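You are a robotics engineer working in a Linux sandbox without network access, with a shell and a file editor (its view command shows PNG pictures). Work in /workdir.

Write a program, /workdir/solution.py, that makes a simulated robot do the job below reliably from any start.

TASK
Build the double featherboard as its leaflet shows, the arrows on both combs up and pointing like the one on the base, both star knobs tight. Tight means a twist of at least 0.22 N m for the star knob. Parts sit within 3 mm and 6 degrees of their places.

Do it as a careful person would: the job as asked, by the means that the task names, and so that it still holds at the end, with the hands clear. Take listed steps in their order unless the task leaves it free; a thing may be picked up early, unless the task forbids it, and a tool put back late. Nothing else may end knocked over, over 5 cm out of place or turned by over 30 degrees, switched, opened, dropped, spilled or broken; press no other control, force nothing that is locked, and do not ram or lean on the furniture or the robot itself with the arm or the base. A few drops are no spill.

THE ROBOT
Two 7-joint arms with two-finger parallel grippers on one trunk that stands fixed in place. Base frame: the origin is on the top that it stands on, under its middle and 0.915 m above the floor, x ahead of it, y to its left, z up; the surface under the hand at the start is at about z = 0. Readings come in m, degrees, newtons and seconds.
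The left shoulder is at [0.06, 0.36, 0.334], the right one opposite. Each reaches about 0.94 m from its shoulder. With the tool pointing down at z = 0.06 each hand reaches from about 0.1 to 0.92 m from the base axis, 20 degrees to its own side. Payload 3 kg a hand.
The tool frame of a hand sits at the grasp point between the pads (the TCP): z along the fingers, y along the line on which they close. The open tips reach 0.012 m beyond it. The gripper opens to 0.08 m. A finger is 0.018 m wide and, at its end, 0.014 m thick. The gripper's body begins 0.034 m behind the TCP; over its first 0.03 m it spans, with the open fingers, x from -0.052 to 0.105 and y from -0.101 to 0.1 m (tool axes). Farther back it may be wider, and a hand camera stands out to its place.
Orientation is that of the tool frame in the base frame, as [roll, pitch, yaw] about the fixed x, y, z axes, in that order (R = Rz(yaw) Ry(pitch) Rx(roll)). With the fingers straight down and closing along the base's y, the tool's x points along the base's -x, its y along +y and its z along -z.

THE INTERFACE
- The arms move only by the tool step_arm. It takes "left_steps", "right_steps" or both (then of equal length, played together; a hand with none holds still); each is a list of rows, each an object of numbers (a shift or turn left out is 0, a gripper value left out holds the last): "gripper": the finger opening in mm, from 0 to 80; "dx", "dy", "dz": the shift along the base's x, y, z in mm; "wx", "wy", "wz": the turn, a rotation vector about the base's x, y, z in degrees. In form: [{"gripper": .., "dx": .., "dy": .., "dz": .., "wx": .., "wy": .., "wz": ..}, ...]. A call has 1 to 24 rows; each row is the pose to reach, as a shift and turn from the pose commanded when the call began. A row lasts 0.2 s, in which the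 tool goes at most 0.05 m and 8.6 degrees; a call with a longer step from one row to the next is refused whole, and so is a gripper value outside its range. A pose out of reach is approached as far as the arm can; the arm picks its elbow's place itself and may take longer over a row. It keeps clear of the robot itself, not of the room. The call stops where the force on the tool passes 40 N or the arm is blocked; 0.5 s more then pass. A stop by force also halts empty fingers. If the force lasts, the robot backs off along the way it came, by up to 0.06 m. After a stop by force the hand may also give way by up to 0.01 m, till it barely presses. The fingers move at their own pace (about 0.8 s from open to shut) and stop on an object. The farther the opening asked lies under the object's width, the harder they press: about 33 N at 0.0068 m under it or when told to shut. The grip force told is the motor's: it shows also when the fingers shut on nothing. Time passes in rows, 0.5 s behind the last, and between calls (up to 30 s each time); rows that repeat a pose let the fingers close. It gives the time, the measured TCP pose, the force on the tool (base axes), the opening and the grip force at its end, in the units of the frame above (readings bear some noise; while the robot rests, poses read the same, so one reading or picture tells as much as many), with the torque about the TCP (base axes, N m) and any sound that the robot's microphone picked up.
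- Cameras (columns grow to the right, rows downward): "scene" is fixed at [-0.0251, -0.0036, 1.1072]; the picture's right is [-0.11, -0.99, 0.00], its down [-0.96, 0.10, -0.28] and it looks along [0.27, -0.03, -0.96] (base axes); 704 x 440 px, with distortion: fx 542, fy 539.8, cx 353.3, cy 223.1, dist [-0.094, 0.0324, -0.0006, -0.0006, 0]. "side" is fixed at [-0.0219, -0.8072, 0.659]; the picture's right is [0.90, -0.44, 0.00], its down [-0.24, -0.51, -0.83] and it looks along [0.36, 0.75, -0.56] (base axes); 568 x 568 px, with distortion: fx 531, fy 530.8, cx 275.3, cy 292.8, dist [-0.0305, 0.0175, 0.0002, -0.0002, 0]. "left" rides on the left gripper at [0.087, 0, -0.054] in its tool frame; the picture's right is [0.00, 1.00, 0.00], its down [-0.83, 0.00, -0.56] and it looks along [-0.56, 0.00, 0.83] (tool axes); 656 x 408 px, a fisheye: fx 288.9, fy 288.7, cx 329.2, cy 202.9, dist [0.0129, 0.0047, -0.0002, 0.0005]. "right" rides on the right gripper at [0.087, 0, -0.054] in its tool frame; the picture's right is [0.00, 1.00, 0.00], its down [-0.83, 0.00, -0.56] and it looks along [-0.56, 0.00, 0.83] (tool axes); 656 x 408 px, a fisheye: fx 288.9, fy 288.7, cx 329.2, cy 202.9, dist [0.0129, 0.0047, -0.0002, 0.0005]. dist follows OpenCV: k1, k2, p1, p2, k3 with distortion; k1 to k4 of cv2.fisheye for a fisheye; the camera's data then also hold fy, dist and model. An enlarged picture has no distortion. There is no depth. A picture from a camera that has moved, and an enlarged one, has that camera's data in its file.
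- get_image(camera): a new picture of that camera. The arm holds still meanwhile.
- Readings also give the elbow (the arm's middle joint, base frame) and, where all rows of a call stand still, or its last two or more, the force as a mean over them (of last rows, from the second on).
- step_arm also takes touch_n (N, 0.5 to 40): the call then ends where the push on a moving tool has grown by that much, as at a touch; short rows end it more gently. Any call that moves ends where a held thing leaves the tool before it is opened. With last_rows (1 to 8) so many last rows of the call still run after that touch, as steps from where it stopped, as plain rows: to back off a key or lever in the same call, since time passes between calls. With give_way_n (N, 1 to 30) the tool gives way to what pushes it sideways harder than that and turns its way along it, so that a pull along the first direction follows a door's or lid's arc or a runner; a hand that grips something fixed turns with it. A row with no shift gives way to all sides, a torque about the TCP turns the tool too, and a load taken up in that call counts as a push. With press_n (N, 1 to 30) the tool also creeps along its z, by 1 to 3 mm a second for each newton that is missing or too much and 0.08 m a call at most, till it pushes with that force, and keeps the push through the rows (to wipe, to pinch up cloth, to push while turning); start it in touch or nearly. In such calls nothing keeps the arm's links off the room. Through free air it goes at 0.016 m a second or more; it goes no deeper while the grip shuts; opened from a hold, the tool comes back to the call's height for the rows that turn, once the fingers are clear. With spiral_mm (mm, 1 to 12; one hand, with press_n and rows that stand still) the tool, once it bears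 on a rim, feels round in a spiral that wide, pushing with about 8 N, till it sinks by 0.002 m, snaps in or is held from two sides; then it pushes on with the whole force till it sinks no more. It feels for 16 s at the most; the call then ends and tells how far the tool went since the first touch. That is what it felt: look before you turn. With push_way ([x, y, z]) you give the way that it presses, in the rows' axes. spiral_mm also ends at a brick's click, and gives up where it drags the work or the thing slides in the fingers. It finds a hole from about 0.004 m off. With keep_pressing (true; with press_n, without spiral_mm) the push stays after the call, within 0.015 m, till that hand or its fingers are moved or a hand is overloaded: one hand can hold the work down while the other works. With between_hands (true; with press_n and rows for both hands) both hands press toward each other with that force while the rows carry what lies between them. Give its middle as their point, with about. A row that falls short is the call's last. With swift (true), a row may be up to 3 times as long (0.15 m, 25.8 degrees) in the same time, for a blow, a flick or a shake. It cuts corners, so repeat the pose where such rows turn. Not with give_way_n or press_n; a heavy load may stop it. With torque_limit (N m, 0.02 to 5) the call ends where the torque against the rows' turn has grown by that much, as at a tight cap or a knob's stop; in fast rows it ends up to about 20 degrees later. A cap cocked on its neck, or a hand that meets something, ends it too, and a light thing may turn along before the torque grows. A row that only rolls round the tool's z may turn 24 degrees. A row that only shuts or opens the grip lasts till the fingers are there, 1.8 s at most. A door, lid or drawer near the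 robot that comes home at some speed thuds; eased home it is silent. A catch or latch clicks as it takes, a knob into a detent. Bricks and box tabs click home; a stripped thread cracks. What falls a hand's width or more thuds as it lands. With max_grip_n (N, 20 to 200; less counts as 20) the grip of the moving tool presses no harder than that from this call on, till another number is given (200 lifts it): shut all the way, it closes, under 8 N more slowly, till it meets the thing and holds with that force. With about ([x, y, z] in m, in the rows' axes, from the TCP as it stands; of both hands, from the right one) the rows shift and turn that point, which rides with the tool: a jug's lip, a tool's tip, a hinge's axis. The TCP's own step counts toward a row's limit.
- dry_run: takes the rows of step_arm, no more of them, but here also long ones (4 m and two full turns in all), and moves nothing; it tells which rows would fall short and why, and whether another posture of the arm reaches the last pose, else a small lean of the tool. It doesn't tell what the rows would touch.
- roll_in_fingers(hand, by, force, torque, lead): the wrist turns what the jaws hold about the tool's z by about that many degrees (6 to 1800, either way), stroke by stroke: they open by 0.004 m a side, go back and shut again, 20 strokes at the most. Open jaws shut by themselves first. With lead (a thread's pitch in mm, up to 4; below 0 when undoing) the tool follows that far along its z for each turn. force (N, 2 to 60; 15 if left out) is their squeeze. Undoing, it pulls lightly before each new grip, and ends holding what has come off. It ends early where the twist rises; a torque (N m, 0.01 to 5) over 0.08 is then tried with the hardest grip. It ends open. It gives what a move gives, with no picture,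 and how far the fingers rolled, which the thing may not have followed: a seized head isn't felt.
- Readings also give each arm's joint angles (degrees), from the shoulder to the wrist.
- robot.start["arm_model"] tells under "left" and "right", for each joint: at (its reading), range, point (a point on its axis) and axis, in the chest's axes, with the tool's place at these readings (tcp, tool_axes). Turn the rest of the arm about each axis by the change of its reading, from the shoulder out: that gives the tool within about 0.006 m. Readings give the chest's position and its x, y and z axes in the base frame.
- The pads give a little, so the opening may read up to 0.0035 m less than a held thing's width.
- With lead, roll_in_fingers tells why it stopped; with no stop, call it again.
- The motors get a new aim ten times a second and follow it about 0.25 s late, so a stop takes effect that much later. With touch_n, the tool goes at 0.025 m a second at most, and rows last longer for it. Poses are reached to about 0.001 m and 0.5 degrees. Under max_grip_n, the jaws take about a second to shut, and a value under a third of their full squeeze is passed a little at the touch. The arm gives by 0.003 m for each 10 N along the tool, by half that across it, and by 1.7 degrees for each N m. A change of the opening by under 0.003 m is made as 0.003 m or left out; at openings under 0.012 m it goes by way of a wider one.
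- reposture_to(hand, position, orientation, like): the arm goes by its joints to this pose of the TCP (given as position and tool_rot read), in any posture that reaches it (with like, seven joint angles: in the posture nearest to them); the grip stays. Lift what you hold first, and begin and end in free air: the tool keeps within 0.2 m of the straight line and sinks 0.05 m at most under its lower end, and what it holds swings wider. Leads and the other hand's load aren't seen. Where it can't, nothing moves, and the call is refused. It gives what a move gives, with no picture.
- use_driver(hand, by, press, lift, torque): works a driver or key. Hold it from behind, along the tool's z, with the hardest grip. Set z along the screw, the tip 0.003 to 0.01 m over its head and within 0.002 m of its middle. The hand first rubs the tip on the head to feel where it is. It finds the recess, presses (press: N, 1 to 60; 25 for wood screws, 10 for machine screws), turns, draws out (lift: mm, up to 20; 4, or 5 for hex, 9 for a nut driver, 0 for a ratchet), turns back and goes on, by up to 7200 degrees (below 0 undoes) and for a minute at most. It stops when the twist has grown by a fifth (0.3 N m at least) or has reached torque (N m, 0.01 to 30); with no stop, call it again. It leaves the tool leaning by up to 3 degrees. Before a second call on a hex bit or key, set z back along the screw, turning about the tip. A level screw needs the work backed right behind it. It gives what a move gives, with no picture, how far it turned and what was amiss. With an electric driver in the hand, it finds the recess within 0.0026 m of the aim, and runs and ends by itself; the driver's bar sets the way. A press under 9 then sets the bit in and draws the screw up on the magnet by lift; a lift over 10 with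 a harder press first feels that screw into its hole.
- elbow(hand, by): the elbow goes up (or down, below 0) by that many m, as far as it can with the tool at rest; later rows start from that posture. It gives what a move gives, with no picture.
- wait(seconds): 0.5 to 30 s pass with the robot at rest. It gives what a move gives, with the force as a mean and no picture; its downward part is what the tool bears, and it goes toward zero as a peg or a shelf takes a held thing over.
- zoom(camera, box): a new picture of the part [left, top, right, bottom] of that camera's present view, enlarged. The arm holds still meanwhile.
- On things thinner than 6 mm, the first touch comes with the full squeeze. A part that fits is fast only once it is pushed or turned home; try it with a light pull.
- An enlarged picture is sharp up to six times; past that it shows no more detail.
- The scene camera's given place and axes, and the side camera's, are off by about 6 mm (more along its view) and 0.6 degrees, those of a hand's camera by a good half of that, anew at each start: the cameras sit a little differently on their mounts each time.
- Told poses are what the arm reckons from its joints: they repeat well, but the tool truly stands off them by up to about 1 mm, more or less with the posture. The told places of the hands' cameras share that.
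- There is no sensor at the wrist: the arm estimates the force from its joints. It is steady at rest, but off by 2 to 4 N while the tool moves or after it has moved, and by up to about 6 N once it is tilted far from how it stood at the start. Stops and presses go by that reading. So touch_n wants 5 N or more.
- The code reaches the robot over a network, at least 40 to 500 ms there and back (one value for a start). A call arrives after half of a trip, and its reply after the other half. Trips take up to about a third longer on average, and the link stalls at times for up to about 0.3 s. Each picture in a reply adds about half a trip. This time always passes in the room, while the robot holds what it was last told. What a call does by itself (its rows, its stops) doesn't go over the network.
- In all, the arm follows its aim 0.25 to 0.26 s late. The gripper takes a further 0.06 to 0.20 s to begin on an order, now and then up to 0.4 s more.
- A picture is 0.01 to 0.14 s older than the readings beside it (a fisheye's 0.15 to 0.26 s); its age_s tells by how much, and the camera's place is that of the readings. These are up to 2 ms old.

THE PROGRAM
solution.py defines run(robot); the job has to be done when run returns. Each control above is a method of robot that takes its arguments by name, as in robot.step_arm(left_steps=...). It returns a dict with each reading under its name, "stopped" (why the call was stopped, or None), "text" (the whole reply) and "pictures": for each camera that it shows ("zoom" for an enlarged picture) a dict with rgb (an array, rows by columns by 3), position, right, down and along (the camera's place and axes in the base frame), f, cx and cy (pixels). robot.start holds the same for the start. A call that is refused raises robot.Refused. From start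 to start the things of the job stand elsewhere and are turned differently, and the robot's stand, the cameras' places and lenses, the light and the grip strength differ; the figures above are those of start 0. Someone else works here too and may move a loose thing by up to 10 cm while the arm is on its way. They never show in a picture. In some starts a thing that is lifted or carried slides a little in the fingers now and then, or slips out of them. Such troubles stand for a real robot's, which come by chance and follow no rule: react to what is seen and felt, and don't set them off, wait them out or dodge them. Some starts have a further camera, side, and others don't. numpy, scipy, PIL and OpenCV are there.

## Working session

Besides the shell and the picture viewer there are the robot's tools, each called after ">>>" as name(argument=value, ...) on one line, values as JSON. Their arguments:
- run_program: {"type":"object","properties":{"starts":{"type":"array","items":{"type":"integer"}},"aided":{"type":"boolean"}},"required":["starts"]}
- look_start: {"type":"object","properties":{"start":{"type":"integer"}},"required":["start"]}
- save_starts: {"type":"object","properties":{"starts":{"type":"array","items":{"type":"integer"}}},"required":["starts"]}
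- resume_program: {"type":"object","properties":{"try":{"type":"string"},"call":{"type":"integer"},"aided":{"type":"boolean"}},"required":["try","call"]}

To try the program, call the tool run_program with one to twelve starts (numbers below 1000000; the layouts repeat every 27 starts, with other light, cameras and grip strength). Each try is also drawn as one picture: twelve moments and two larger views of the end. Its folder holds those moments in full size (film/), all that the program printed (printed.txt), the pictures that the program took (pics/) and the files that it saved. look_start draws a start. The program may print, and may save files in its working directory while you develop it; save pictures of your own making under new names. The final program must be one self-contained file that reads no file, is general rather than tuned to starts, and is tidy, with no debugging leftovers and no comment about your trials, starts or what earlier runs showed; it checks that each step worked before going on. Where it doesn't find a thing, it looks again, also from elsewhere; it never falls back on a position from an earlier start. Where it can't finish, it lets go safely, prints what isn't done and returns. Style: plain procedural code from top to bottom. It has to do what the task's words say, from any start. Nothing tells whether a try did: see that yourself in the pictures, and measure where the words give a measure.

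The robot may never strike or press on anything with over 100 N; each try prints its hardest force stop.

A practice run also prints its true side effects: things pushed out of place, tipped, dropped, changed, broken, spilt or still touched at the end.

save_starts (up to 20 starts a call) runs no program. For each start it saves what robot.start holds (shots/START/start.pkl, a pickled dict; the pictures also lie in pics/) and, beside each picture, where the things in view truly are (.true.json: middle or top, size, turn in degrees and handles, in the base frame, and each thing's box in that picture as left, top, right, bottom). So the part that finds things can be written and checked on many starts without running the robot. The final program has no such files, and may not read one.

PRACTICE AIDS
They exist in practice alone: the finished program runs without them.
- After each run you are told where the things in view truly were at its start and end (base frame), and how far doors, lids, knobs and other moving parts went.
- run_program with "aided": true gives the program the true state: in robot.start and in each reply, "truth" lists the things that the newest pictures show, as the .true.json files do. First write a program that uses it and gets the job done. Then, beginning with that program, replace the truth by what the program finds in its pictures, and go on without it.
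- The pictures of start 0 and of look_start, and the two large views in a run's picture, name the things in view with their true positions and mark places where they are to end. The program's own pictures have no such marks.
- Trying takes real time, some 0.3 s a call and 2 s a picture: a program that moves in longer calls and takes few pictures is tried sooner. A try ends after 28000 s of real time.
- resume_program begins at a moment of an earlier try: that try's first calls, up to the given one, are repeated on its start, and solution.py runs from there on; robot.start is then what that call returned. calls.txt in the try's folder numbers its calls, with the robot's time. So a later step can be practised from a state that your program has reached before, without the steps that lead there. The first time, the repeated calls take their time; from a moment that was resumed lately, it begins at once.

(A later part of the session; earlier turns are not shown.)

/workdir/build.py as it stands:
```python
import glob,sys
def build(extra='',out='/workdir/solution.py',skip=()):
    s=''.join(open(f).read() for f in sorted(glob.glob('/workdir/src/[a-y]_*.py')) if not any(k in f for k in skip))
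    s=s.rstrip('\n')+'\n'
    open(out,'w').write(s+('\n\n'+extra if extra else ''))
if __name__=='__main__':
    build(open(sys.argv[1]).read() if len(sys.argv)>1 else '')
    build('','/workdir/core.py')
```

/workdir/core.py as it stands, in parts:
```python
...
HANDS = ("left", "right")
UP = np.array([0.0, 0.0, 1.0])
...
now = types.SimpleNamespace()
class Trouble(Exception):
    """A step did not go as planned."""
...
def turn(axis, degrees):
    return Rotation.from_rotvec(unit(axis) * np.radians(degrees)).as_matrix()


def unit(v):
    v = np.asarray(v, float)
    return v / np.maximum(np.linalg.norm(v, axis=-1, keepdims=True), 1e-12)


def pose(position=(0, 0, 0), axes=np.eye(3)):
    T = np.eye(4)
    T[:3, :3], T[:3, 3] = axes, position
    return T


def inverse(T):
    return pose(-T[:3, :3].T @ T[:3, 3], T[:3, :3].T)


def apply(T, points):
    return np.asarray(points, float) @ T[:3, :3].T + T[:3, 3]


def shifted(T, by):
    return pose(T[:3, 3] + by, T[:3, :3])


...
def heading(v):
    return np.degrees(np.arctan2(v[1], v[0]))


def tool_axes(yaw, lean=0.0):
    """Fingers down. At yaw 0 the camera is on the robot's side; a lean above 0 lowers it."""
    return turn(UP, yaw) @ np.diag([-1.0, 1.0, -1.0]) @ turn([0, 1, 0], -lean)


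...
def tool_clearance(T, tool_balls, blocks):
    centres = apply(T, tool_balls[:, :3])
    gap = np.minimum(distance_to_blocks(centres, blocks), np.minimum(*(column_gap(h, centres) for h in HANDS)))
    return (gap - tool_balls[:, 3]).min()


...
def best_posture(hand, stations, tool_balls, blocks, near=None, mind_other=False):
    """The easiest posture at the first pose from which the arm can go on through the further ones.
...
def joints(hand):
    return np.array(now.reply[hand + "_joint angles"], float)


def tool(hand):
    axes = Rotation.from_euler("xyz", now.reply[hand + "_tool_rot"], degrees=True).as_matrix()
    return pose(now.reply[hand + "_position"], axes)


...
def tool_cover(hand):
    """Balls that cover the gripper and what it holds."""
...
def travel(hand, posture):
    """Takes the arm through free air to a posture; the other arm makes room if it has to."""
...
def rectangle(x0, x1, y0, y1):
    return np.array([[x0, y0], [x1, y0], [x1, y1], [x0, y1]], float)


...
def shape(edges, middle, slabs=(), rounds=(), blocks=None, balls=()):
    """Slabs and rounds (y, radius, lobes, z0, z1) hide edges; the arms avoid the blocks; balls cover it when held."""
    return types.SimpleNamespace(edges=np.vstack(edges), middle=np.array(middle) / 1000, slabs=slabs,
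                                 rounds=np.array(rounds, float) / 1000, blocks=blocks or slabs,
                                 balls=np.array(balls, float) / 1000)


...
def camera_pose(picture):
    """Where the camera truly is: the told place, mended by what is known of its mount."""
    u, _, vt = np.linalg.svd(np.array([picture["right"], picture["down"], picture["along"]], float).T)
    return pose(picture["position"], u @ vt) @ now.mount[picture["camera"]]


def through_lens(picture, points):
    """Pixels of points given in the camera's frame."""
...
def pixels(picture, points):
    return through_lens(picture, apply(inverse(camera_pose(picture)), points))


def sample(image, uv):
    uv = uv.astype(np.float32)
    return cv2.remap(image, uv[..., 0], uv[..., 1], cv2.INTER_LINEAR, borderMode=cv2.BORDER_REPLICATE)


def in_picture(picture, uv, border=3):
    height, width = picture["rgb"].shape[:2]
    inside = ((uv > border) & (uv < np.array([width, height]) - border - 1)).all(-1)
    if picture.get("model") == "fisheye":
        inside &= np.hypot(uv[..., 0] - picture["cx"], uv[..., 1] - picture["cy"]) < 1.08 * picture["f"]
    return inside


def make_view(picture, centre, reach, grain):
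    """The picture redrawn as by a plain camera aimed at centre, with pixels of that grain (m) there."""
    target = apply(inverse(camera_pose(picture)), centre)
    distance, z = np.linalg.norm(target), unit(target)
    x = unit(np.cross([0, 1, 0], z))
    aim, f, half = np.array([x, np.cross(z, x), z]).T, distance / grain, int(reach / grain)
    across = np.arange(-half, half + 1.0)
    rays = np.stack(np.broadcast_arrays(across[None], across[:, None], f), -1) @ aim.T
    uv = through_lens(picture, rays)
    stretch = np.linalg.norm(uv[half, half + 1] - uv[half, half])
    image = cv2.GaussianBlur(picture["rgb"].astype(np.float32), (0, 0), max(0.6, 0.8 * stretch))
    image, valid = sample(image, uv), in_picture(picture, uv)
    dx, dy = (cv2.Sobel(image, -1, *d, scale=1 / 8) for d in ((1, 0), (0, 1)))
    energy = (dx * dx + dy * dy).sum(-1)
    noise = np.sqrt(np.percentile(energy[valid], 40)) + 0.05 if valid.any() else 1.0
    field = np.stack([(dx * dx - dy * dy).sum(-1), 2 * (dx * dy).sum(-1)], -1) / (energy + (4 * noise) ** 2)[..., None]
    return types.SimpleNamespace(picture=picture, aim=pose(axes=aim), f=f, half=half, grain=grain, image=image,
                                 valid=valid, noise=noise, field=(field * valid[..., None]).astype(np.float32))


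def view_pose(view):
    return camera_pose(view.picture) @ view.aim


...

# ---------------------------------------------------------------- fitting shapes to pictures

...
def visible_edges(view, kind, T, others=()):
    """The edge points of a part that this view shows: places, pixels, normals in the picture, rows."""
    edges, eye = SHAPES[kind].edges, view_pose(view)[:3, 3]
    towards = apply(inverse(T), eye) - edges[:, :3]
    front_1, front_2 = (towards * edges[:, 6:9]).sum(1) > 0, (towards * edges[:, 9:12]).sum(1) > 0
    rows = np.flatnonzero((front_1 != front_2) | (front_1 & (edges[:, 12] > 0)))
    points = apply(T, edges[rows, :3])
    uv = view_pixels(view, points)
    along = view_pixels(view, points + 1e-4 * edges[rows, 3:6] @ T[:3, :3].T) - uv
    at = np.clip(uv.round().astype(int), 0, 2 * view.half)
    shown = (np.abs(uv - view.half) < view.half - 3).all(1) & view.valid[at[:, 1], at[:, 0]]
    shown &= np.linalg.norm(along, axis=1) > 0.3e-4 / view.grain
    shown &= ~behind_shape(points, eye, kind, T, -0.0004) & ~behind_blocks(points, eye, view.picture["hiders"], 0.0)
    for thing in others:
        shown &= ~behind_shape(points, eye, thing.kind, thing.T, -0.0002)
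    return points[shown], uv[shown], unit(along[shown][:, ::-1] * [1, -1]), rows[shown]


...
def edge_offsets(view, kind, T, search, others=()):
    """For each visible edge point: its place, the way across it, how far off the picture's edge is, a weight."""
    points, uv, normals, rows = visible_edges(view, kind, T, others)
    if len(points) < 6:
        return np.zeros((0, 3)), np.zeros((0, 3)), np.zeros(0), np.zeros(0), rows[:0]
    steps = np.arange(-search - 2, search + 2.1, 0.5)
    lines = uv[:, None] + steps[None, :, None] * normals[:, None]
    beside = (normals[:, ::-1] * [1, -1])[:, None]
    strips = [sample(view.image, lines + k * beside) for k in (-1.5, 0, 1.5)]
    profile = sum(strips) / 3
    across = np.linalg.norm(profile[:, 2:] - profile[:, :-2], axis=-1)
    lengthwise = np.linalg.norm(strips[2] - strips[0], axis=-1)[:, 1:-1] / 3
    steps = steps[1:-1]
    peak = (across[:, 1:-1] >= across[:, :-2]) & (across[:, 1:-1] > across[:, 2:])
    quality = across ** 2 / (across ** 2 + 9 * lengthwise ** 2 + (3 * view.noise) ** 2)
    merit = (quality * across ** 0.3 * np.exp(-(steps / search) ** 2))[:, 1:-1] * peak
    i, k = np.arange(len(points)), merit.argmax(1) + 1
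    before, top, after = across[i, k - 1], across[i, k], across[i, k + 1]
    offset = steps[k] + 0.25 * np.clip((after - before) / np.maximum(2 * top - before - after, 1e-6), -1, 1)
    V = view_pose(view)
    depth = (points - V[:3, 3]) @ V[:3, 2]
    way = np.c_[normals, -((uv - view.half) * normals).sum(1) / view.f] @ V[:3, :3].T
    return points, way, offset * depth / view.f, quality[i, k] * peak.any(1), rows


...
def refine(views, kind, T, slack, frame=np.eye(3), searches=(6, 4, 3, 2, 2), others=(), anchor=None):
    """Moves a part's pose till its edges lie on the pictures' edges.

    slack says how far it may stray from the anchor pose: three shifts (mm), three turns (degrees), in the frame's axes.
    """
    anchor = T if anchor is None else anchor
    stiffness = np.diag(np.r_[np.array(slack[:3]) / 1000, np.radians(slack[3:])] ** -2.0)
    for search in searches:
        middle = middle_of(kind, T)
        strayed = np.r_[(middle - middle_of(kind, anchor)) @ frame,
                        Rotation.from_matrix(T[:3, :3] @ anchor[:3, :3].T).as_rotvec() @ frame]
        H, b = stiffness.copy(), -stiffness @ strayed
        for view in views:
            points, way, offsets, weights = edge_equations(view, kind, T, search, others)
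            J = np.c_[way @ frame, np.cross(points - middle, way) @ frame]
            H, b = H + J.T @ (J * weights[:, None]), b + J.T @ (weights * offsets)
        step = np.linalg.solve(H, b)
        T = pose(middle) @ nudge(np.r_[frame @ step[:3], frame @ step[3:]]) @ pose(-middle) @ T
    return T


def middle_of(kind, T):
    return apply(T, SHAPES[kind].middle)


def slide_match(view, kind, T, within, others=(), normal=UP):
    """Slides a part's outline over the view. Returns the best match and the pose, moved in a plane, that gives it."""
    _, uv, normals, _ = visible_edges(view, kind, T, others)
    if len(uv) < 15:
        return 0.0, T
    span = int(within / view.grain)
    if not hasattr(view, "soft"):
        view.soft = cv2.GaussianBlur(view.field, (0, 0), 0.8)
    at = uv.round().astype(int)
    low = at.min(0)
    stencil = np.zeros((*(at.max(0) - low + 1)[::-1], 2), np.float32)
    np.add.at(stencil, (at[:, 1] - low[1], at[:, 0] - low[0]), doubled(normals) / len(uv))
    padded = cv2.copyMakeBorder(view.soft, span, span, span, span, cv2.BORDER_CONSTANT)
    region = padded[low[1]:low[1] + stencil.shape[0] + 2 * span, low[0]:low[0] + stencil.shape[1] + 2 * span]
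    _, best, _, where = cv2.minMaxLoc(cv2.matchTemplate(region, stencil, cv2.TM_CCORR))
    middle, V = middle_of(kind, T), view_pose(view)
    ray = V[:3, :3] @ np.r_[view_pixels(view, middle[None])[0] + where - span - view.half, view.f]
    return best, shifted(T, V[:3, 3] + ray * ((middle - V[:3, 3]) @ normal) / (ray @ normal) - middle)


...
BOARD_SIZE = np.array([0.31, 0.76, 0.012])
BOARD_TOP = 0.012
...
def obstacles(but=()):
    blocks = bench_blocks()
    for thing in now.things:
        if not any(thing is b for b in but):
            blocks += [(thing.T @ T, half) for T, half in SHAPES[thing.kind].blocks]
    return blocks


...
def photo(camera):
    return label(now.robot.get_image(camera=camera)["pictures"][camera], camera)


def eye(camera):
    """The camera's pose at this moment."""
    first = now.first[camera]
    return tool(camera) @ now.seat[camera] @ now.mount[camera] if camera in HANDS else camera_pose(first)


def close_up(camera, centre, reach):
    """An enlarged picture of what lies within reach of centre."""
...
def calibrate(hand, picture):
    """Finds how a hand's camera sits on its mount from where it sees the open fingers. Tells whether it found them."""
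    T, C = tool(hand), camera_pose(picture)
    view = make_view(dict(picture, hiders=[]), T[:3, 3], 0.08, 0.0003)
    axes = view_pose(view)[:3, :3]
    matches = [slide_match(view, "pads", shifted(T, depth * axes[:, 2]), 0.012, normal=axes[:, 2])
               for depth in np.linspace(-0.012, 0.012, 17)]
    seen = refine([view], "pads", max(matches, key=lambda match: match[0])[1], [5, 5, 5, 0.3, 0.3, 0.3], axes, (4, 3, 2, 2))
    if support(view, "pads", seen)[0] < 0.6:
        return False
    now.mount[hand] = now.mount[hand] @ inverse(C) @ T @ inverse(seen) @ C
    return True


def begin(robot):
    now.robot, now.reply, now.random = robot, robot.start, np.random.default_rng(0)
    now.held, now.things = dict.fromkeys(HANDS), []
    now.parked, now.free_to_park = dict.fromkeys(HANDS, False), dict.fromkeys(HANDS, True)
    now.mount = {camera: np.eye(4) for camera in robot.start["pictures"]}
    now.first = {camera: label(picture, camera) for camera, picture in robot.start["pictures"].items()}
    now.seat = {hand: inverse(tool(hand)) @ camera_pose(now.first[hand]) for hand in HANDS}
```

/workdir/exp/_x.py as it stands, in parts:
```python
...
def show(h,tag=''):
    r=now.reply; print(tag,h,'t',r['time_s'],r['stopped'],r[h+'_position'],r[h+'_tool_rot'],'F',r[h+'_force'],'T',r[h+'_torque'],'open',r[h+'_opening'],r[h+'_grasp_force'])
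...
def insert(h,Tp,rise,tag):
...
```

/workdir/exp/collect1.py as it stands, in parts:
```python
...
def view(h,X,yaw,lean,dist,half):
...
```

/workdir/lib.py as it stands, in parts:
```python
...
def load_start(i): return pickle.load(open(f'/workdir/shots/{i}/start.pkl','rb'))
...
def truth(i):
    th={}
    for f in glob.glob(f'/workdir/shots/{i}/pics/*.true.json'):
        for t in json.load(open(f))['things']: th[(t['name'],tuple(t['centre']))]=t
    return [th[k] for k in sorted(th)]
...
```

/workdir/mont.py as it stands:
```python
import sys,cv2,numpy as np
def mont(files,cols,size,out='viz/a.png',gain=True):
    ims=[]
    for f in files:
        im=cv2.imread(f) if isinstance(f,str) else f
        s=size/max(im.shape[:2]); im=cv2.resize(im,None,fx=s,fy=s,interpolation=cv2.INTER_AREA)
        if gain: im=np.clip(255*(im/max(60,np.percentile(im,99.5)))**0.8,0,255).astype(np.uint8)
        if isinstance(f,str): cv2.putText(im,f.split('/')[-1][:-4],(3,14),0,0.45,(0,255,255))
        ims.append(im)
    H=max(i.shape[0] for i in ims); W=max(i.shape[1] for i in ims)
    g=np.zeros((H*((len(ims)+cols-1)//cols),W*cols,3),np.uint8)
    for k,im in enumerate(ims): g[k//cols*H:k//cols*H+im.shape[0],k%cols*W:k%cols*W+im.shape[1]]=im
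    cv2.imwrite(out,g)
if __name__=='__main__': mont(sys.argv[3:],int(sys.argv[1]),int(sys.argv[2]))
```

```bash
cd /workdir && python3 - <<'EOF'
s=open('src/f_look.py').read()
s=s.replace("np.linspace(-0.012, 0.012, 17)","np.linspace(-0.018, 0.018, 25)")
open('src/f_look.py','w').write(s)
s=open('src/d_see.py').read()
a=s.index('def make_view('); b=s.index('# ---------------------------------------------------------------- fitting')
s=s[:a]+'''def make_view(picture, centre, reach, grain, level=False):
    """What lies within reach of centre, redrawn as by a plain camera with pixels of that grain (m) there.

    That camera is aimed at centre; for a level view it looks straight down, so that the scale is the same all over.
    """
    C = camera_pose(picture)
    z = -UP if level else unit(centre - C[:3, 3])
    x = unit(np.cross(-np.eye(3)[0] if level else C[:3, 1], z))
    aim = np.array([x, np.cross(z, x), z]).T
    target, half = (centre - C[:3, 3]) @ aim / grain, int(reach / grain)
    across = np.arange(-half, half + 1.0)
    rays = np.stack(np.broadcast_arrays(across[None], across[:, None], 0.0), -1) + target
    uv = through_lens(picture, rays @ aim.T @ C[:3, :3])
    stretch = np.linalg.norm(uv[half, half + 1] - uv[half, half])
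    image = cv2.GaussianBlur(picture["rgb"].astype(np.float32), (0, 0), max(0.6, 0.8 * stretch))
    image, valid = sample(image, uv), in_picture(picture, uv)
    dx, dy = (cv2.Sobel(image, -1, *d, scale=1 / 8) for d in ((1, 0), (0, 1)))
    energy = (dx * dx + dy * dy).sum(-1)
    noise = np.sqrt(np.percentile(energy[valid], 40)) + 0.05 if valid.any() else 1.0
    field = np.stack([(dx * dx - dy * dy).sum(-1), 2 * (dx * dy).sum(-1)], -1) / (energy + (4 * noise) ** 2)[..., None]
    field = (field * valid[..., None]).astype(np.float32)
    return types.SimpleNamespace(picture=picture, T=pose(C[:3, 3], aim), f=target[2], origin=half - target[:2], half=half,
                                 grain=grain, image=image, valid=valid, noise=noise, field=field,
                                 soft=cv2.GaussianBlur(field, (0, 0), 0.8))


def view_pixels(view, points):
    inside = apply(inverse(view.T), points)
    return view.f * inside[..., :2] / inside[..., 2:] + view.origin


def view_rays(view, uv):
    return np.concatenate([uv - view.origin, np.full_like(uv[..., :1], view.f)], -1) @ view.T[:3, :3].T


def on_plane(view, uv, point, normal=UP):
    """Where the rays of these pixels meet the plane through that point."""
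    rays = view_rays(view, np.asarray(uv, float))
    return view.T[:3, 3] + rays * ((point - view.T[:3, 3]) @ normal) / (rays @ normal)[..., None]


'''+s[b:]
s=s.replace("view_pose(view)[:3, 3]","view.T[:3, 3]")
s=s.replace('''    V = view_pose(view)
    depth = (points - V[:3, 3]) @ V[:3, 2]
    way = np.c_[normals, -((uv - view.half) * normals).sum(1) / view.f] @ V[:3, :3].T''','''    depth = (points - view.T[:3, 3]) @ view.T[:3, 2]
    way = np.c_[normals, -((uv - view.origin) * normals).sum(1) / view.f] @ view.T[:3, :3].T''')
s=s.replace('''    if not hasattr(view, "soft"):
        view.soft = cv2.GaussianBlur(view.field, (0, 0), 0.8)
''','')
a=s.index('    middle, V = middle_of(kind, T), view_pose(view)')
s=s[:a]+'''    middle = middle_of(kind, T)
    return best, shifted(T, on_plane(view, view_pixels(view, middle) + where - span, middle, normal) - middle)

'''
open('src/d_see.py','w').write(s)
s=open('src/f_look.py').read()
s=s.replace("view_pose(view)[:3, :3]","view.T[:3, :3]")
open('src/f_look.py','w').write(s)
EOF
cat > src/g_find.py <<'EOF'

# ---------------------------------------------------------------- finding things

def find_board(pictures):
    """The kit board's pose: the rectangle of its size that covers most blue and least wood."""
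    grain = 0.004
    xs, ys = np.arange(-0.1, 0.8, grain), np.arange(-0.8, 0.8, grain)
    grid = np.stack(np.broadcast_arrays(xs[:, None], ys[None], BOARD_TOP), -1)
    votes = np.zeros(grid.shape[:2], np.float32)
    for picture in pictures:
        uv = pixels(picture, grid)
        colour = sample(cv2.GaussianBlur(picture["rgb"].astype(np.float32), (0, 0), 1), uv) + 4
        shown = in_picture(picture, uv) & (colour.sum(-1) > 70)
        if shown.sum() > 500:
            blueness = np.log(colour[..., 2] / colour[..., 0])
            blueness -= np.percentile(blueness[shown], 35)
            votes += shown * (1.0 * (blueness > 0.5) - 0.3 * (blueness < 0.15))
    options = []
    for yaw in range(-20, 21, 2):
        stencil = np.zeros((221, 221), np.float32)
        corners = (rectangle(-1, 1, -1, 1) * BOARD_SIZE[:2] / 2 / grain) @ turn(UP, yaw)[:2, :2].T + 110
        cv2.fillConvexPoly(stencil, corners[:, ::-1].round().astype(np.int32), 1)
        _, best, _, (column, row) = cv2.minMaxLoc(cv2.filter2D(votes, -1, stencil, borderType=cv2.BORDER_CONSTANT))
        options.append((best, pose([xs[row], ys[column], 0], turn(UP, yaw))))
    best, T = max(options, key=lambda option: option[0])
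    return T if best > 0.25 * BOARD_SIZE[:2].prod() / grain ** 2 else None

EOF
python3 build.py; cat > exp/b1.py <<'EOF'
import sys; sys.path.insert(0,'/workdir')
from core import *
from lib import load_start, truth
import time
np.set_printoptions(precision=3,suppress=True,linewidth=160)
for i in range(27):
    class R: start=load_start(i)
    begin(R); t=time.time()
    for h in HANDS: calibrate(h,now.first[h])
    t1=time.time()
    T=find_board(now.first.values())
    b=[t for t in truth(i) if 'kit board' in t['name']][0]
    print(i,len(now.first),None if T is None else ((T[:2,3]-b['centre'][:2])*1000,round(heading(T[:3,0]))),round(t1-t,2),round(time.time()-t1,2), tool('left')[:3,3],tool('right')[:3,3])
EOF
python3 exp/b1.py
```

```text
0 4 (array([-8.,  0.]), 0) 0.84 0.45 [ 0.588 -0.019  0.317] [ 0.443 -0.432  0.363]
1 4 (array([-4.,  0.]), 0) 0.64 0.24 [0.652 0.122 0.324] [ 0.473 -0.288  0.266]
2 4 (array([-4.,  4.]), 0) 0.49 0.24 [0.516 0.182 0.285] [ 0.619 -0.321  0.284]Traceback (most recent call last):
  File "/workdir/exp/b1.py", line 12, in <module>
    b=[t for t in truth(i) if 'kit board' in t['name']][0]
      ~~~~~~~~~~~~~~~~~~~~~~~~~~~~~~~~~~~~~~~~~~~~~~~~~^^^
IndexError: list index out of range
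```

```bash
cd /workdir && sed -i "s/b=\[t for t in truth(i) if 'kit board' in t\['name'\]\]\[0\]/b=dict(centre=np.array([t for t in truth(i) if 'board base' in t['name']][0]['centre'])+[0.073,0,0])/" exp/b1.py && python3 exp/b1.py
```

```text
0 4 (array([-8.,  0.]), 0) 0.75 0.39 [ 0.588 -0.019  0.317] [ 0.443 -0.432  0.363]
1 4 (array([-4.,  0.]), 0) 0.74 0.39 [0.652 0.122 0.324] [ 0.473 -0.288  0.266]
2 4 (array([-4.,  4.]), 0) 0.73 0.4 [0.516 0.182 0.285] [ 0.619 -0.321  0.284]Traceback (most recent call last):
  File "/workdir/exp/b1.py", line 12, in <module>
    b=dict(centre=np.array([t for t in truth(i) if 'board base' in t['name']][0]['centre'])+[0.073,0,0])
                           ~~~~~~~~~~~~~~~~~~~~~~~~~~~~~~~~~~~~~~~~~~~~~~~~~~^^^
IndexError: list index out of range
```

```bash
cd /workdir && python3 - <<'EOF'
from lib import *
for i in range(27):
    t=truth(i); print(i,len(t),[ (x['name'][:12],x['centre'][:2]) for x in t if 'board base' in x['name'] or 'kit board' in x['name']], sum(k in x['name'] for x in t for k in ('comb','spacer','washer','star knob')), glob.glob(f'shots/{i}/pics/*.true.json').__len__())
EOF
cat shots/3/pics/000_scene.true.json | head -c 1500
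```

```text
0 16 [('blue kit boa', [0.36, 0.0]), ('featherboard', [0.287, 0.0])] 8 4
1 16 [('blue kit boa', [0.36, 0.0]), ('featherboard', [0.287, 0.0])] 8 4
2 14 [('blue kit boa', [0.36, 0.0]), ('featherboard', [0.287, 0.0])] 8 4
3 16 [] 8 4
4 13 [('blue kit boa', [0.31, 0.1]), ('featherboard', [0.237, 0.1])] 8 4
5 16 [] 8 4
6 14 [('blue kit boa', [0.36, 0.0]), ('featherboard', [0.287, 0.0])] 8 4
7 12 [('blue kit boa', [0.36, 0.1]), ('featherboard', [0.287, 0.1])] 8 4
8 14 [('blue kit boa', [0.36, 0.05]), ('featherboard', [0.287, 0.05])] 8 4
9 13 [('blue kit boa', [0.31, 0.1]), ('featherboard', [0.237, 0.1])] 8 4
10 13 [('blue kit boa', [0.36, 0.15]), ('featherboard', [0.287, 0.15])] 8 4
11 16 [('blue kit boa', [0.31, 0.0]), ('featherboard', [0.237, 0.0])] 8 4
12 13 [('blue kit boa', [0.36, 0.1]), ('featherboard', [0.287, 0.1])] 8 4
13 16 [('blue kit boa', [0.31, -0.05])] 8 4
14 12 [('blue kit boa', [0.36, 0.05]), ('featherboard', [0.287, 0.05])] 8 4
15 14 [('blue kit boa', [0.36, 0.1]), ('featherboard', [0.287, 0.1])] 8 4
16 14 [('blue kit boa', [0.36, 0.1]), ('featherboard', [0.287, 0.1])] 8 4
17 16 [('blue kit boa', [0.36, 0.05])] 8 4
18 12 [('blue kit boa', [0.31, 0.0])] 8 4
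19 14 [('blue kit boa', [0.31, 0.05]), ('featherboard', [0.237, 0.05])] 8 4
20 13 [('blue kit boa', [0.31, 0.1]), ('featherboard', [0.237, 0.1])] 8 4
21 14 [('blue kit boa', [0.31, 0.1]), ('featherboard', [0.237, 0.1])] 8 4
22 16 [('blue kit boa', [0.36, 0.0])] 8 4
23 16 [('blue kit boa', [0.36, 0.0])] 8 4
24 15 [('blue kit boa', [0.36, 0.0]), ('featherboard', [0.287, 0.0])] 8 4
25 15 [] 8 4
26 15 [('blue kit boa', [0.36, 0.0]), ('featherboard', [0.287, 0.0])] 8 4
{"time_s": 0.0, "things": [{"name": "maple featherboard comb", "centre": [0.235, 0.284, 0.027], "size": [0.152, 0.056, 0.014], "yaw": -90.0, "tilt": 0, "foot_top_z": [0.02, 0.034], "box": [202, 196, 269, 234]}, {"name": "aluminium spacer", "centre": [0.169, 0.116, 0.022], "size": [0.022, 0.022, 0.02], "yaw": -87.0, "tilt": 0, "foot_top_z": [0.012, 0.032], "box": [284, 255, 294, 266]}, {"name": "brass washer", "centre": [0.22, -0.185, 0.021], "size": [0.024, 0.024, 0.002], "yaw": 180.0, "tilt": 0, "foot_top_z": [0.02, 0.022], "box": [412, 276, 422, 286]}, {"name": "maple featherboard comb", "centre": [0.365, 0.284, 0.027], "size": [0.152, 0.056, 0.014], "yaw": -90.0, "tilt": 180, "foot_top_z": [0.02, 0.034], "box": [228, 151, 288, 189]}, {"name": "aluminium spacer", "centre": [0.332, -0.081, 0.022], "size": [0.022, 0.022, 0.02], "yaw": 117.0, "tilt": 0, "foot_top_z": [0.012, 0.032], "box": [385, 220, 394, 231]}, {"name": "brass washer", "centre": [0.31, -0.185, 0.021], "size": [0.024, 0.024, 0.002], "yaw": 180.0, "tilt": 0, "foot_top_z": [0.02, 0.022], "box": [423, 242, 432, 252]}, {"name": "star knob", "centre": [0.266, -0.37, 0.018], "size": [0.036, 0.039, 0.024], "yaw": 76.0, "tilt": 90, "foot_top_z": [0.0, 0.036], "box": [491, 279, 505, 297]}, {"name": "star knob", "centre": [0.384, -0.023, 0.024], "size": [0.036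, 0.039, 0.024], "yaw": -150.0, "tilt": 0, "foot_top_z": [0.012, 0.036], "box": [365, 191, 381, 207]}, {"name": "ear defenders", "centre": [0.53, -0.466, 0.041], "
```

```bash
cd /workdir && cat >> lib.py <<'EOF'
def true_board(i):
    w=[t['centre'] for t in truth(i%27) if 'washer' in t['name']]
    return np.mean(w,0)[:2]+[0.045,0.235]
KIND={'featherboard base':'base','maple featherboard comb':'comb','aluminium spacer':'spacer','brass washer':'washer','star knob':'knob'}
def true_parts(i):
    t=[dict(x,kind=KIND[x['name']]) for x in truth(i%27) if x['name'] in KIND and KIND[x['name']]!='base']
    b=true_board(i)
    return t+[dict(kind='base',centre=[b[0]-0.073,b[1],0.028],tilt=0,yaw=0)]
EOF
sed -i "s/b=dict(centre=.*/b=dict(centre=true_board(i))/; s/import load_start, truth/import */" exp/b1.py && python3 exp/b1.py
```

```text
0 4 (array([-8.,  0.]), 0) 0.69 0.33 [ 0.588 -0.019  0.317] [ 0.443 -0.432  0.363]
1 4 (array([-4.,  0.]), 0) 0.63 0.25 [0.652 0.122 0.324] [ 0.473 -0.288  0.266]
2 4 (array([-4.,  4.]), 0) 0.49 0.24 [0.516 0.182 0.285] [ 0.619 -0.321  0.284]
3 4 None 0.5 0.24 [0.555 0.075 0.357] [ 0.547 -0.425  0.258]
4 4 (array([-2., -8.]), 0) 0.56 0.32 [0.465 0.311 0.325] [ 0.551 -0.096  0.305]
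5 4 (array([-6.,  2.]), 0) 0.54 0.34 [0.554 0.084 0.357] [ 0.467 -0.368  0.311]
6 4 (array([ 0., -4.]), 2) 0.56 0.25 [0.518 0.166 0.282] [ 0.568 -0.318  0.309]
7 4 (array([-4.,  4.]), 2) 0.58 0.33 [0.565 0.341 0.268] [ 0.48  -0.073  0.358]
8 4 (array([  0., -10.]), 2) 0.64 0.33 [0.454 0.27  0.361] [ 0.624 -0.259  0.301]
9 4 (array([-2., -4.]), 0) 0.59 0.31 [0.534 0.314 0.265] [ 0.615 -0.15   0.309]
10 4 (array([ 0., -6.]), 0) 0.61 0.4 [0.493 0.376 0.292] [ 0.648 -0.106  0.27 ]
11 4 (array([-2.,  0.]), 0) 0.63 0.33 [0.539 0.149 0.287] [ 0.423 -0.305  0.28 ]
12 4 (array([-4.,  4.]), 0) 0.65 0.35 [0.513 0.433 0.269] [ 0.553 -0.086  0.275]
13 4 (array([-6., -6.]), 0) 0.67 0.35 [ 0.485 -0.02   0.331] [ 0.443 -0.495  0.298]
14 4 (array([-4., -6.]), 0) 0.66 0.35 [0.475 0.288 0.298] [ 0.614 -0.117  0.337]
15 4 (array([-4.,  0.]), 0) 0.66 0.34 [0.529 0.313 0.334] [ 0.587 -0.222  0.279]
16 4 (array([-4., -4.]), 0) 0.65 0.34 [0.465 0.254 0.307] [ 0.577 -0.213  0.342]
17 4 (array([-4.,  2.]), 0) 0.63 0.42 [0.639 0.16  0.316] [ 0.466 -0.303  0.284]
18 4 (array([ 2., -8.]), 0) 0.74 0.47 [0.532 0.246 0.272] [ 0.456 -0.236  0.351]
19 4 (array([-2., -2.]), 0) 0.73 0.33 [0.53  0.14  0.298] [ 0.486 -0.25   0.328]
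20 4 (array([ 2., -4.]), 0) 0.7 0.33 [0.484 0.29  0.345] [ 0.569 -0.096  0.312]
21 4 (array([-6., -4.]), 0) 0.61 0.36 [0.546 0.189 0.301] [ 0.607 -0.281  0.361]
22 4 (array([0., 0.]), 0) 0.64 0.32 [0.676 0.049 0.285] [ 0.438 -0.348  0.334]
23 4 (array([-4.,  0.]), 0) 0.72 0.42 [0.651 0.021 0.284] [ 0.437 -0.48   0.363]
24 4 (array([-4., -4.]), 0) 0.84 0.46 [0.479 0.077 0.364] [ 0.543 -0.36   0.346]
25 4 (array([ -6., -18.]), 0) 0.82 0.45 [0.614 0.124 0.33 ] [ 0.577 -0.337  0.264]
26 4 (array([8., 4.]), 0) 0.81 0.44 [0.505 0.125 0.315] [ 0.514 -0.316  0.327]
```

```bash
cd /workdir && python3 mont.py 4 480 shots/3/pics/*.png shots/25/pics/*.png shots/14/pics/*.png
```

```text
(no output)
```

View /workdir/viz/a.png

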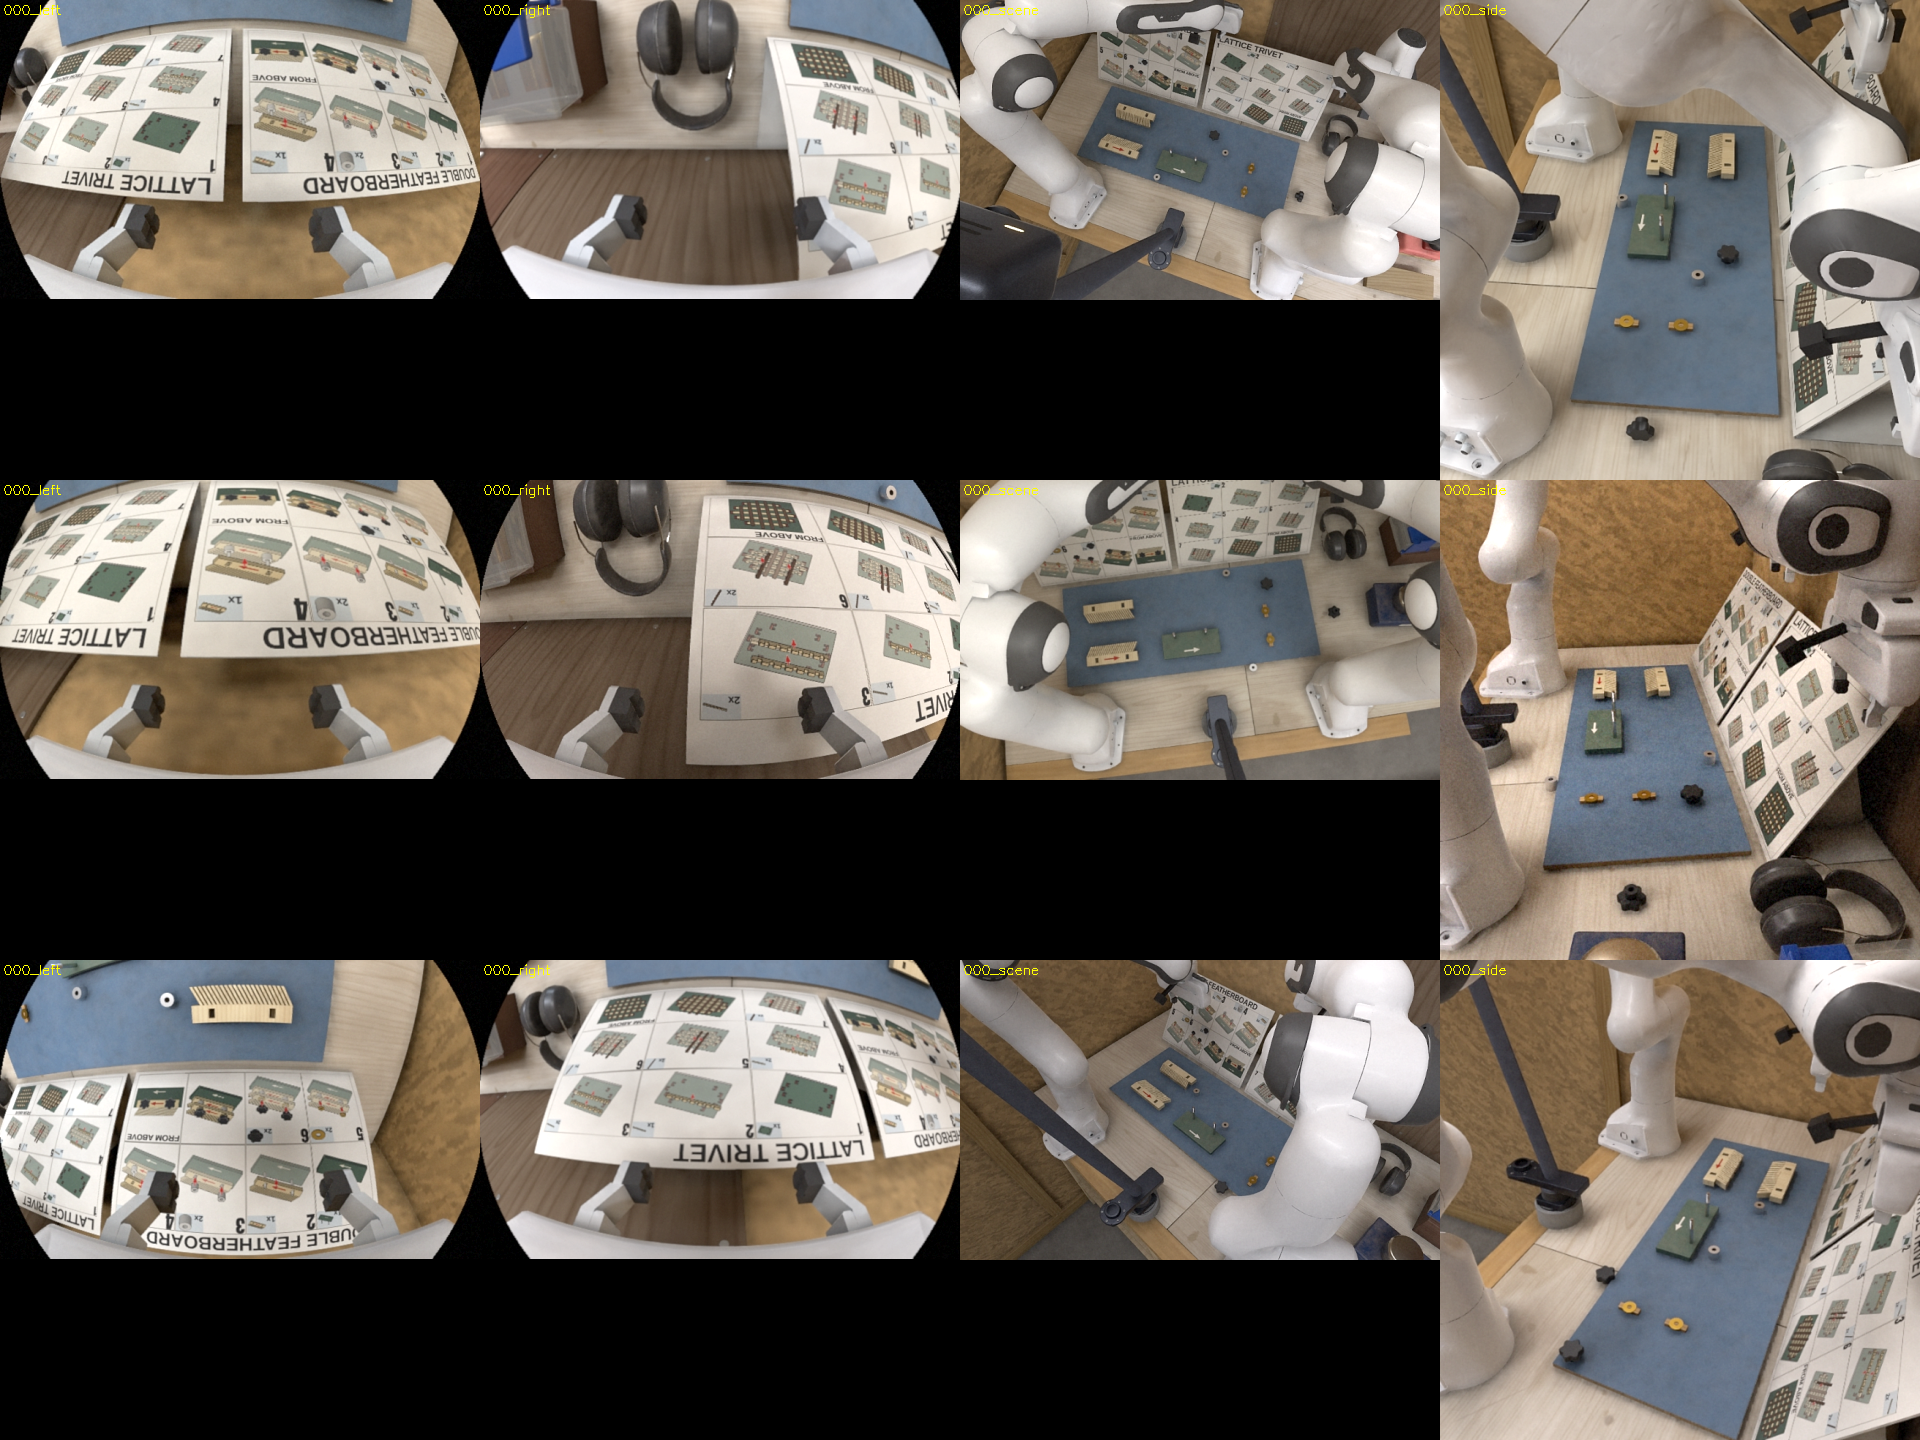

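```bash
cd /workdir && python3 - <<'EOF'
s=open('src/g_find.py').read()
s=s.replace('''            blueness -= np.percentile(blueness[shown], 35)
            votes += shown * (1.0 * (blueness > 0.5) - 0.3 * (blueness < 0.15))''','''            wood, bluest = np.percentile(blueness[shown], [35, 97])
            blueness = (blueness - wood) / max(bluest - wood, 0.4)
            votes += shown * (1.0 * (blueness > 0.65) - 0.3 * (blueness < 0.2))''')
open('src/g_find.py','w').write(s)
EOF
python3 build.py; cat > exp/b1.py <<'EOF'
import sys; sys.path.insert(0,'/workdir')
from core import *
from lib import *
np.set_printoptions(precision=0,suppress=True,linewidth=160)
for i in range(27):
    class R: start=load_start(i)
    begin(R); o=[]
    for cams in (now.first,('scene','left','right'),('scene',)):
        T=find_board([now.first[c] for c in cams])
        o.append(None if T is None else ((T[:2,3]-true_board(i))*1000,round(heading(T[:3,0]))))
    print(i,*o, np.array(now.first['scene']['position'])*100)
EOF
python3 exp/b1.py
```

```text
0 (array([-4., -4.]), 0) (array([-4.,  4.]), 0) (array([-12.,   8.]), 0) [ -3.  -0. 111.]
1 (array([-4.,  4.]), 0) (array([-4.,  4.]), 0) (array([-4., 12.]), 0) [  0.   7. 104.]
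2 (array([0., 4.]), 0) (array([-4.,  4.]), 0) (array([-8.,  8.]), 0) [-10.  -1.  89.]
3 (array([-2.,  2.]), 0) (array([-6.,  2.]), 0) (array([-10.,  -6.]), 0) [ -7. -12. 109.]
4 (array([ 2., -8.]), 0) (array([ 2., -8.]), 0) (array([ 6., -8.]), 0) [ -1.   3. 101.]
5 (array([-6.,  6.]), 0) (array([-6.,  6.]), 0) (array([-6., 10.]), 0) [  1.  -5. 109.]
6 (array([ 8., -4.]), 0) (array([ 8., -4.]), 0) (array([12., -4.]), 0) [  8.  16. 108.]
7 (array([4., 0.]), 0) (array([0., 0.]), 0) (array([-4.,  0.]), 0) [  6.  -3. 111.]
8 (array([ 4., -6.]), 0) (array([ 4., -2.]), 0) (array([ 8., -2.]), 0) [  1.  -6. 108.]
9 (array([ 2., -4.]), 0) (array([-2., -4.]), 0) (array([ 2., -4.]), 0) [ -8. -39.  90.]
10 (array([ 4., -2.]), 0) (array([  0., -10.]), 0) (array([  8., -10.]), 0) [ 54.  -4. 109.]
11 (array([-2.,  0.]), 0) (array([-2., -4.]), 0) (array([ 6., -4.]), 0) [-10.  -1.  88.]
12 (array([0., 0.]), 0) (array([4., 0.]), 0) (array([8., 4.]), 0) [ -9.  13. 108.]
13 (array([-6., -6.]), 0) (array([-2., -2.]), 0) (array([ -6., -10.]), 0) [-11.  -6. 110.]
14 (array([ 0., -2.]), 0) (array([0., 2.]), 0) (array([-4., -2.]), 0) [-14. -36.  91.]
15 (array([-8.,  0.]), 0) (array([-8., -4.]), 0) (array([-8., -4.]), 0) [ -6.   8. 107.]
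16 (array([-4., -4.]), 0) (array([-4., -4.]), 0) (array([-4., -4.]), 0) [-9. -0. 89.]
17 (array([0., 2.]), 0) (array([0., 2.]), 0) (array([4., 6.]), 0) [-12. -10. 140.]
18 (array([ 6., -4.]), 0) (array([ 14., -12.]), 2) (array([ 18., -16.]), 0) [ -6.  -0. 100.]
19 (array([-2., -2.]), 0) (array([6., 6.]), 0) (array([10., 10.]), 0) [ -2.   9. 107.]
20 (array([ 2., -4.]), 0) (array([ 2., -4.]), 0) (array([10., -4.]), 0) [ -9.   6. 107.]
21 (array([-2., -4.]), 0) (array([-2.,  0.]), 0) (array([-2.,  4.]), 0) [-10.  -0.  88.]
22 (array([ 4., -4.]), 0) (array([ 4., -4.]), 0) (array([ 8., -8.]), 0) [-9. -0. 89.]
23 (array([0., 0.]), 0) (array([0., 4.]), 0) (array([-4.,  4.]), 0) [ -0.  -7. 107.]
24 (array([ 0., -4.]), 0) (array([0., 4.]), 0) (array([4., 8.]), 0) [ -9. -16. 105.]
25 (array([ -2., -14.]), 0) (array([ -2., -10.]), 0) (array([ -6., -10.]), 0) [  4.   4. 110.]
26 (array([8., 0.]), 0) (array([8., 4.]), 0) (array([12.,  8.]), 0) [  1.  -7. 105.]
```

```bash
cd /workdir && cat >> src/g_find.py <<'EOF'

def overlook(hands, target, distance, yaw=0, slant=0):
    """Brings the camera of one of these hands to that distance above the target. Returns the hand."""
    sight = turn([0, 1, 0], -19) @ UP
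    options, blocks = [], obstacles()
    for extra in (0, 35, -35, 70, -70, 110, -110, 180):
        for hand in hands:
            for lean in (0, 14, -14):
                axes = tool_axes(yaw + extra, slant + lean - 19)
                T = pose(target - axes @ (now.seat[hand][:3, 3] + distance * sight), axes)
                if tool_clearance(T, tool_cover(hand), blocks) > 0.03:
                    found = best_posture(hand, [T], tool_cover(hand), blocks, near=joints(hand))
                    if found:
                        options.append((found[0] + 6 * abs(lean) + abs(extra), hand, found[1]))
        if options and min(option[0] for option in options) < 150 + abs(extra):
            break
    if not options:
        raise Trouble(f"no camera can be brought above {target.round(2)}")
    _, hand, posture = min(options, key=lambda option: option[0])
    travel(hand, posture)
    return hand

EOF
cat > exp/t1.py <<'EOF'
def run(robot):
    begin(robot)
    for h in HANDS: print(calibrate(h,now.first[h]))
    now.board=find_board(now.first.values())
    out={'board':now.board,'mount':dict(now.mount),'pics':{}}
    for h,y in (('left',0.19),('right',-0.25)):
        c=apply(now.board,[-0.025,y,BOARD_TOP])
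        overlook([h],c,0.45); show(h)
        now.free_to_park[h]=False
    for h,y in (('left',0.19),('right',-0.25)):
        c=apply(now.board,[-0.025,y,BOARD_TOP])
        ps=[(c,photo(h))]
        for dx in (-0.1,0.1):
            for dy in (-0.115,0.115):
                ps.append((c+[dx,dy,0],close_up(h,c+[dx,dy,0],0.15)))
        out['pics'][h]=ps
    out['scene']=photo('scene')
    pickle.dump(out,open('survey.pkl','wb'))
EOF
cat exp/common.py exp/t1.py > exp/_x.py; python3 build.py exp/_x.py
```

```text
(no output)
```

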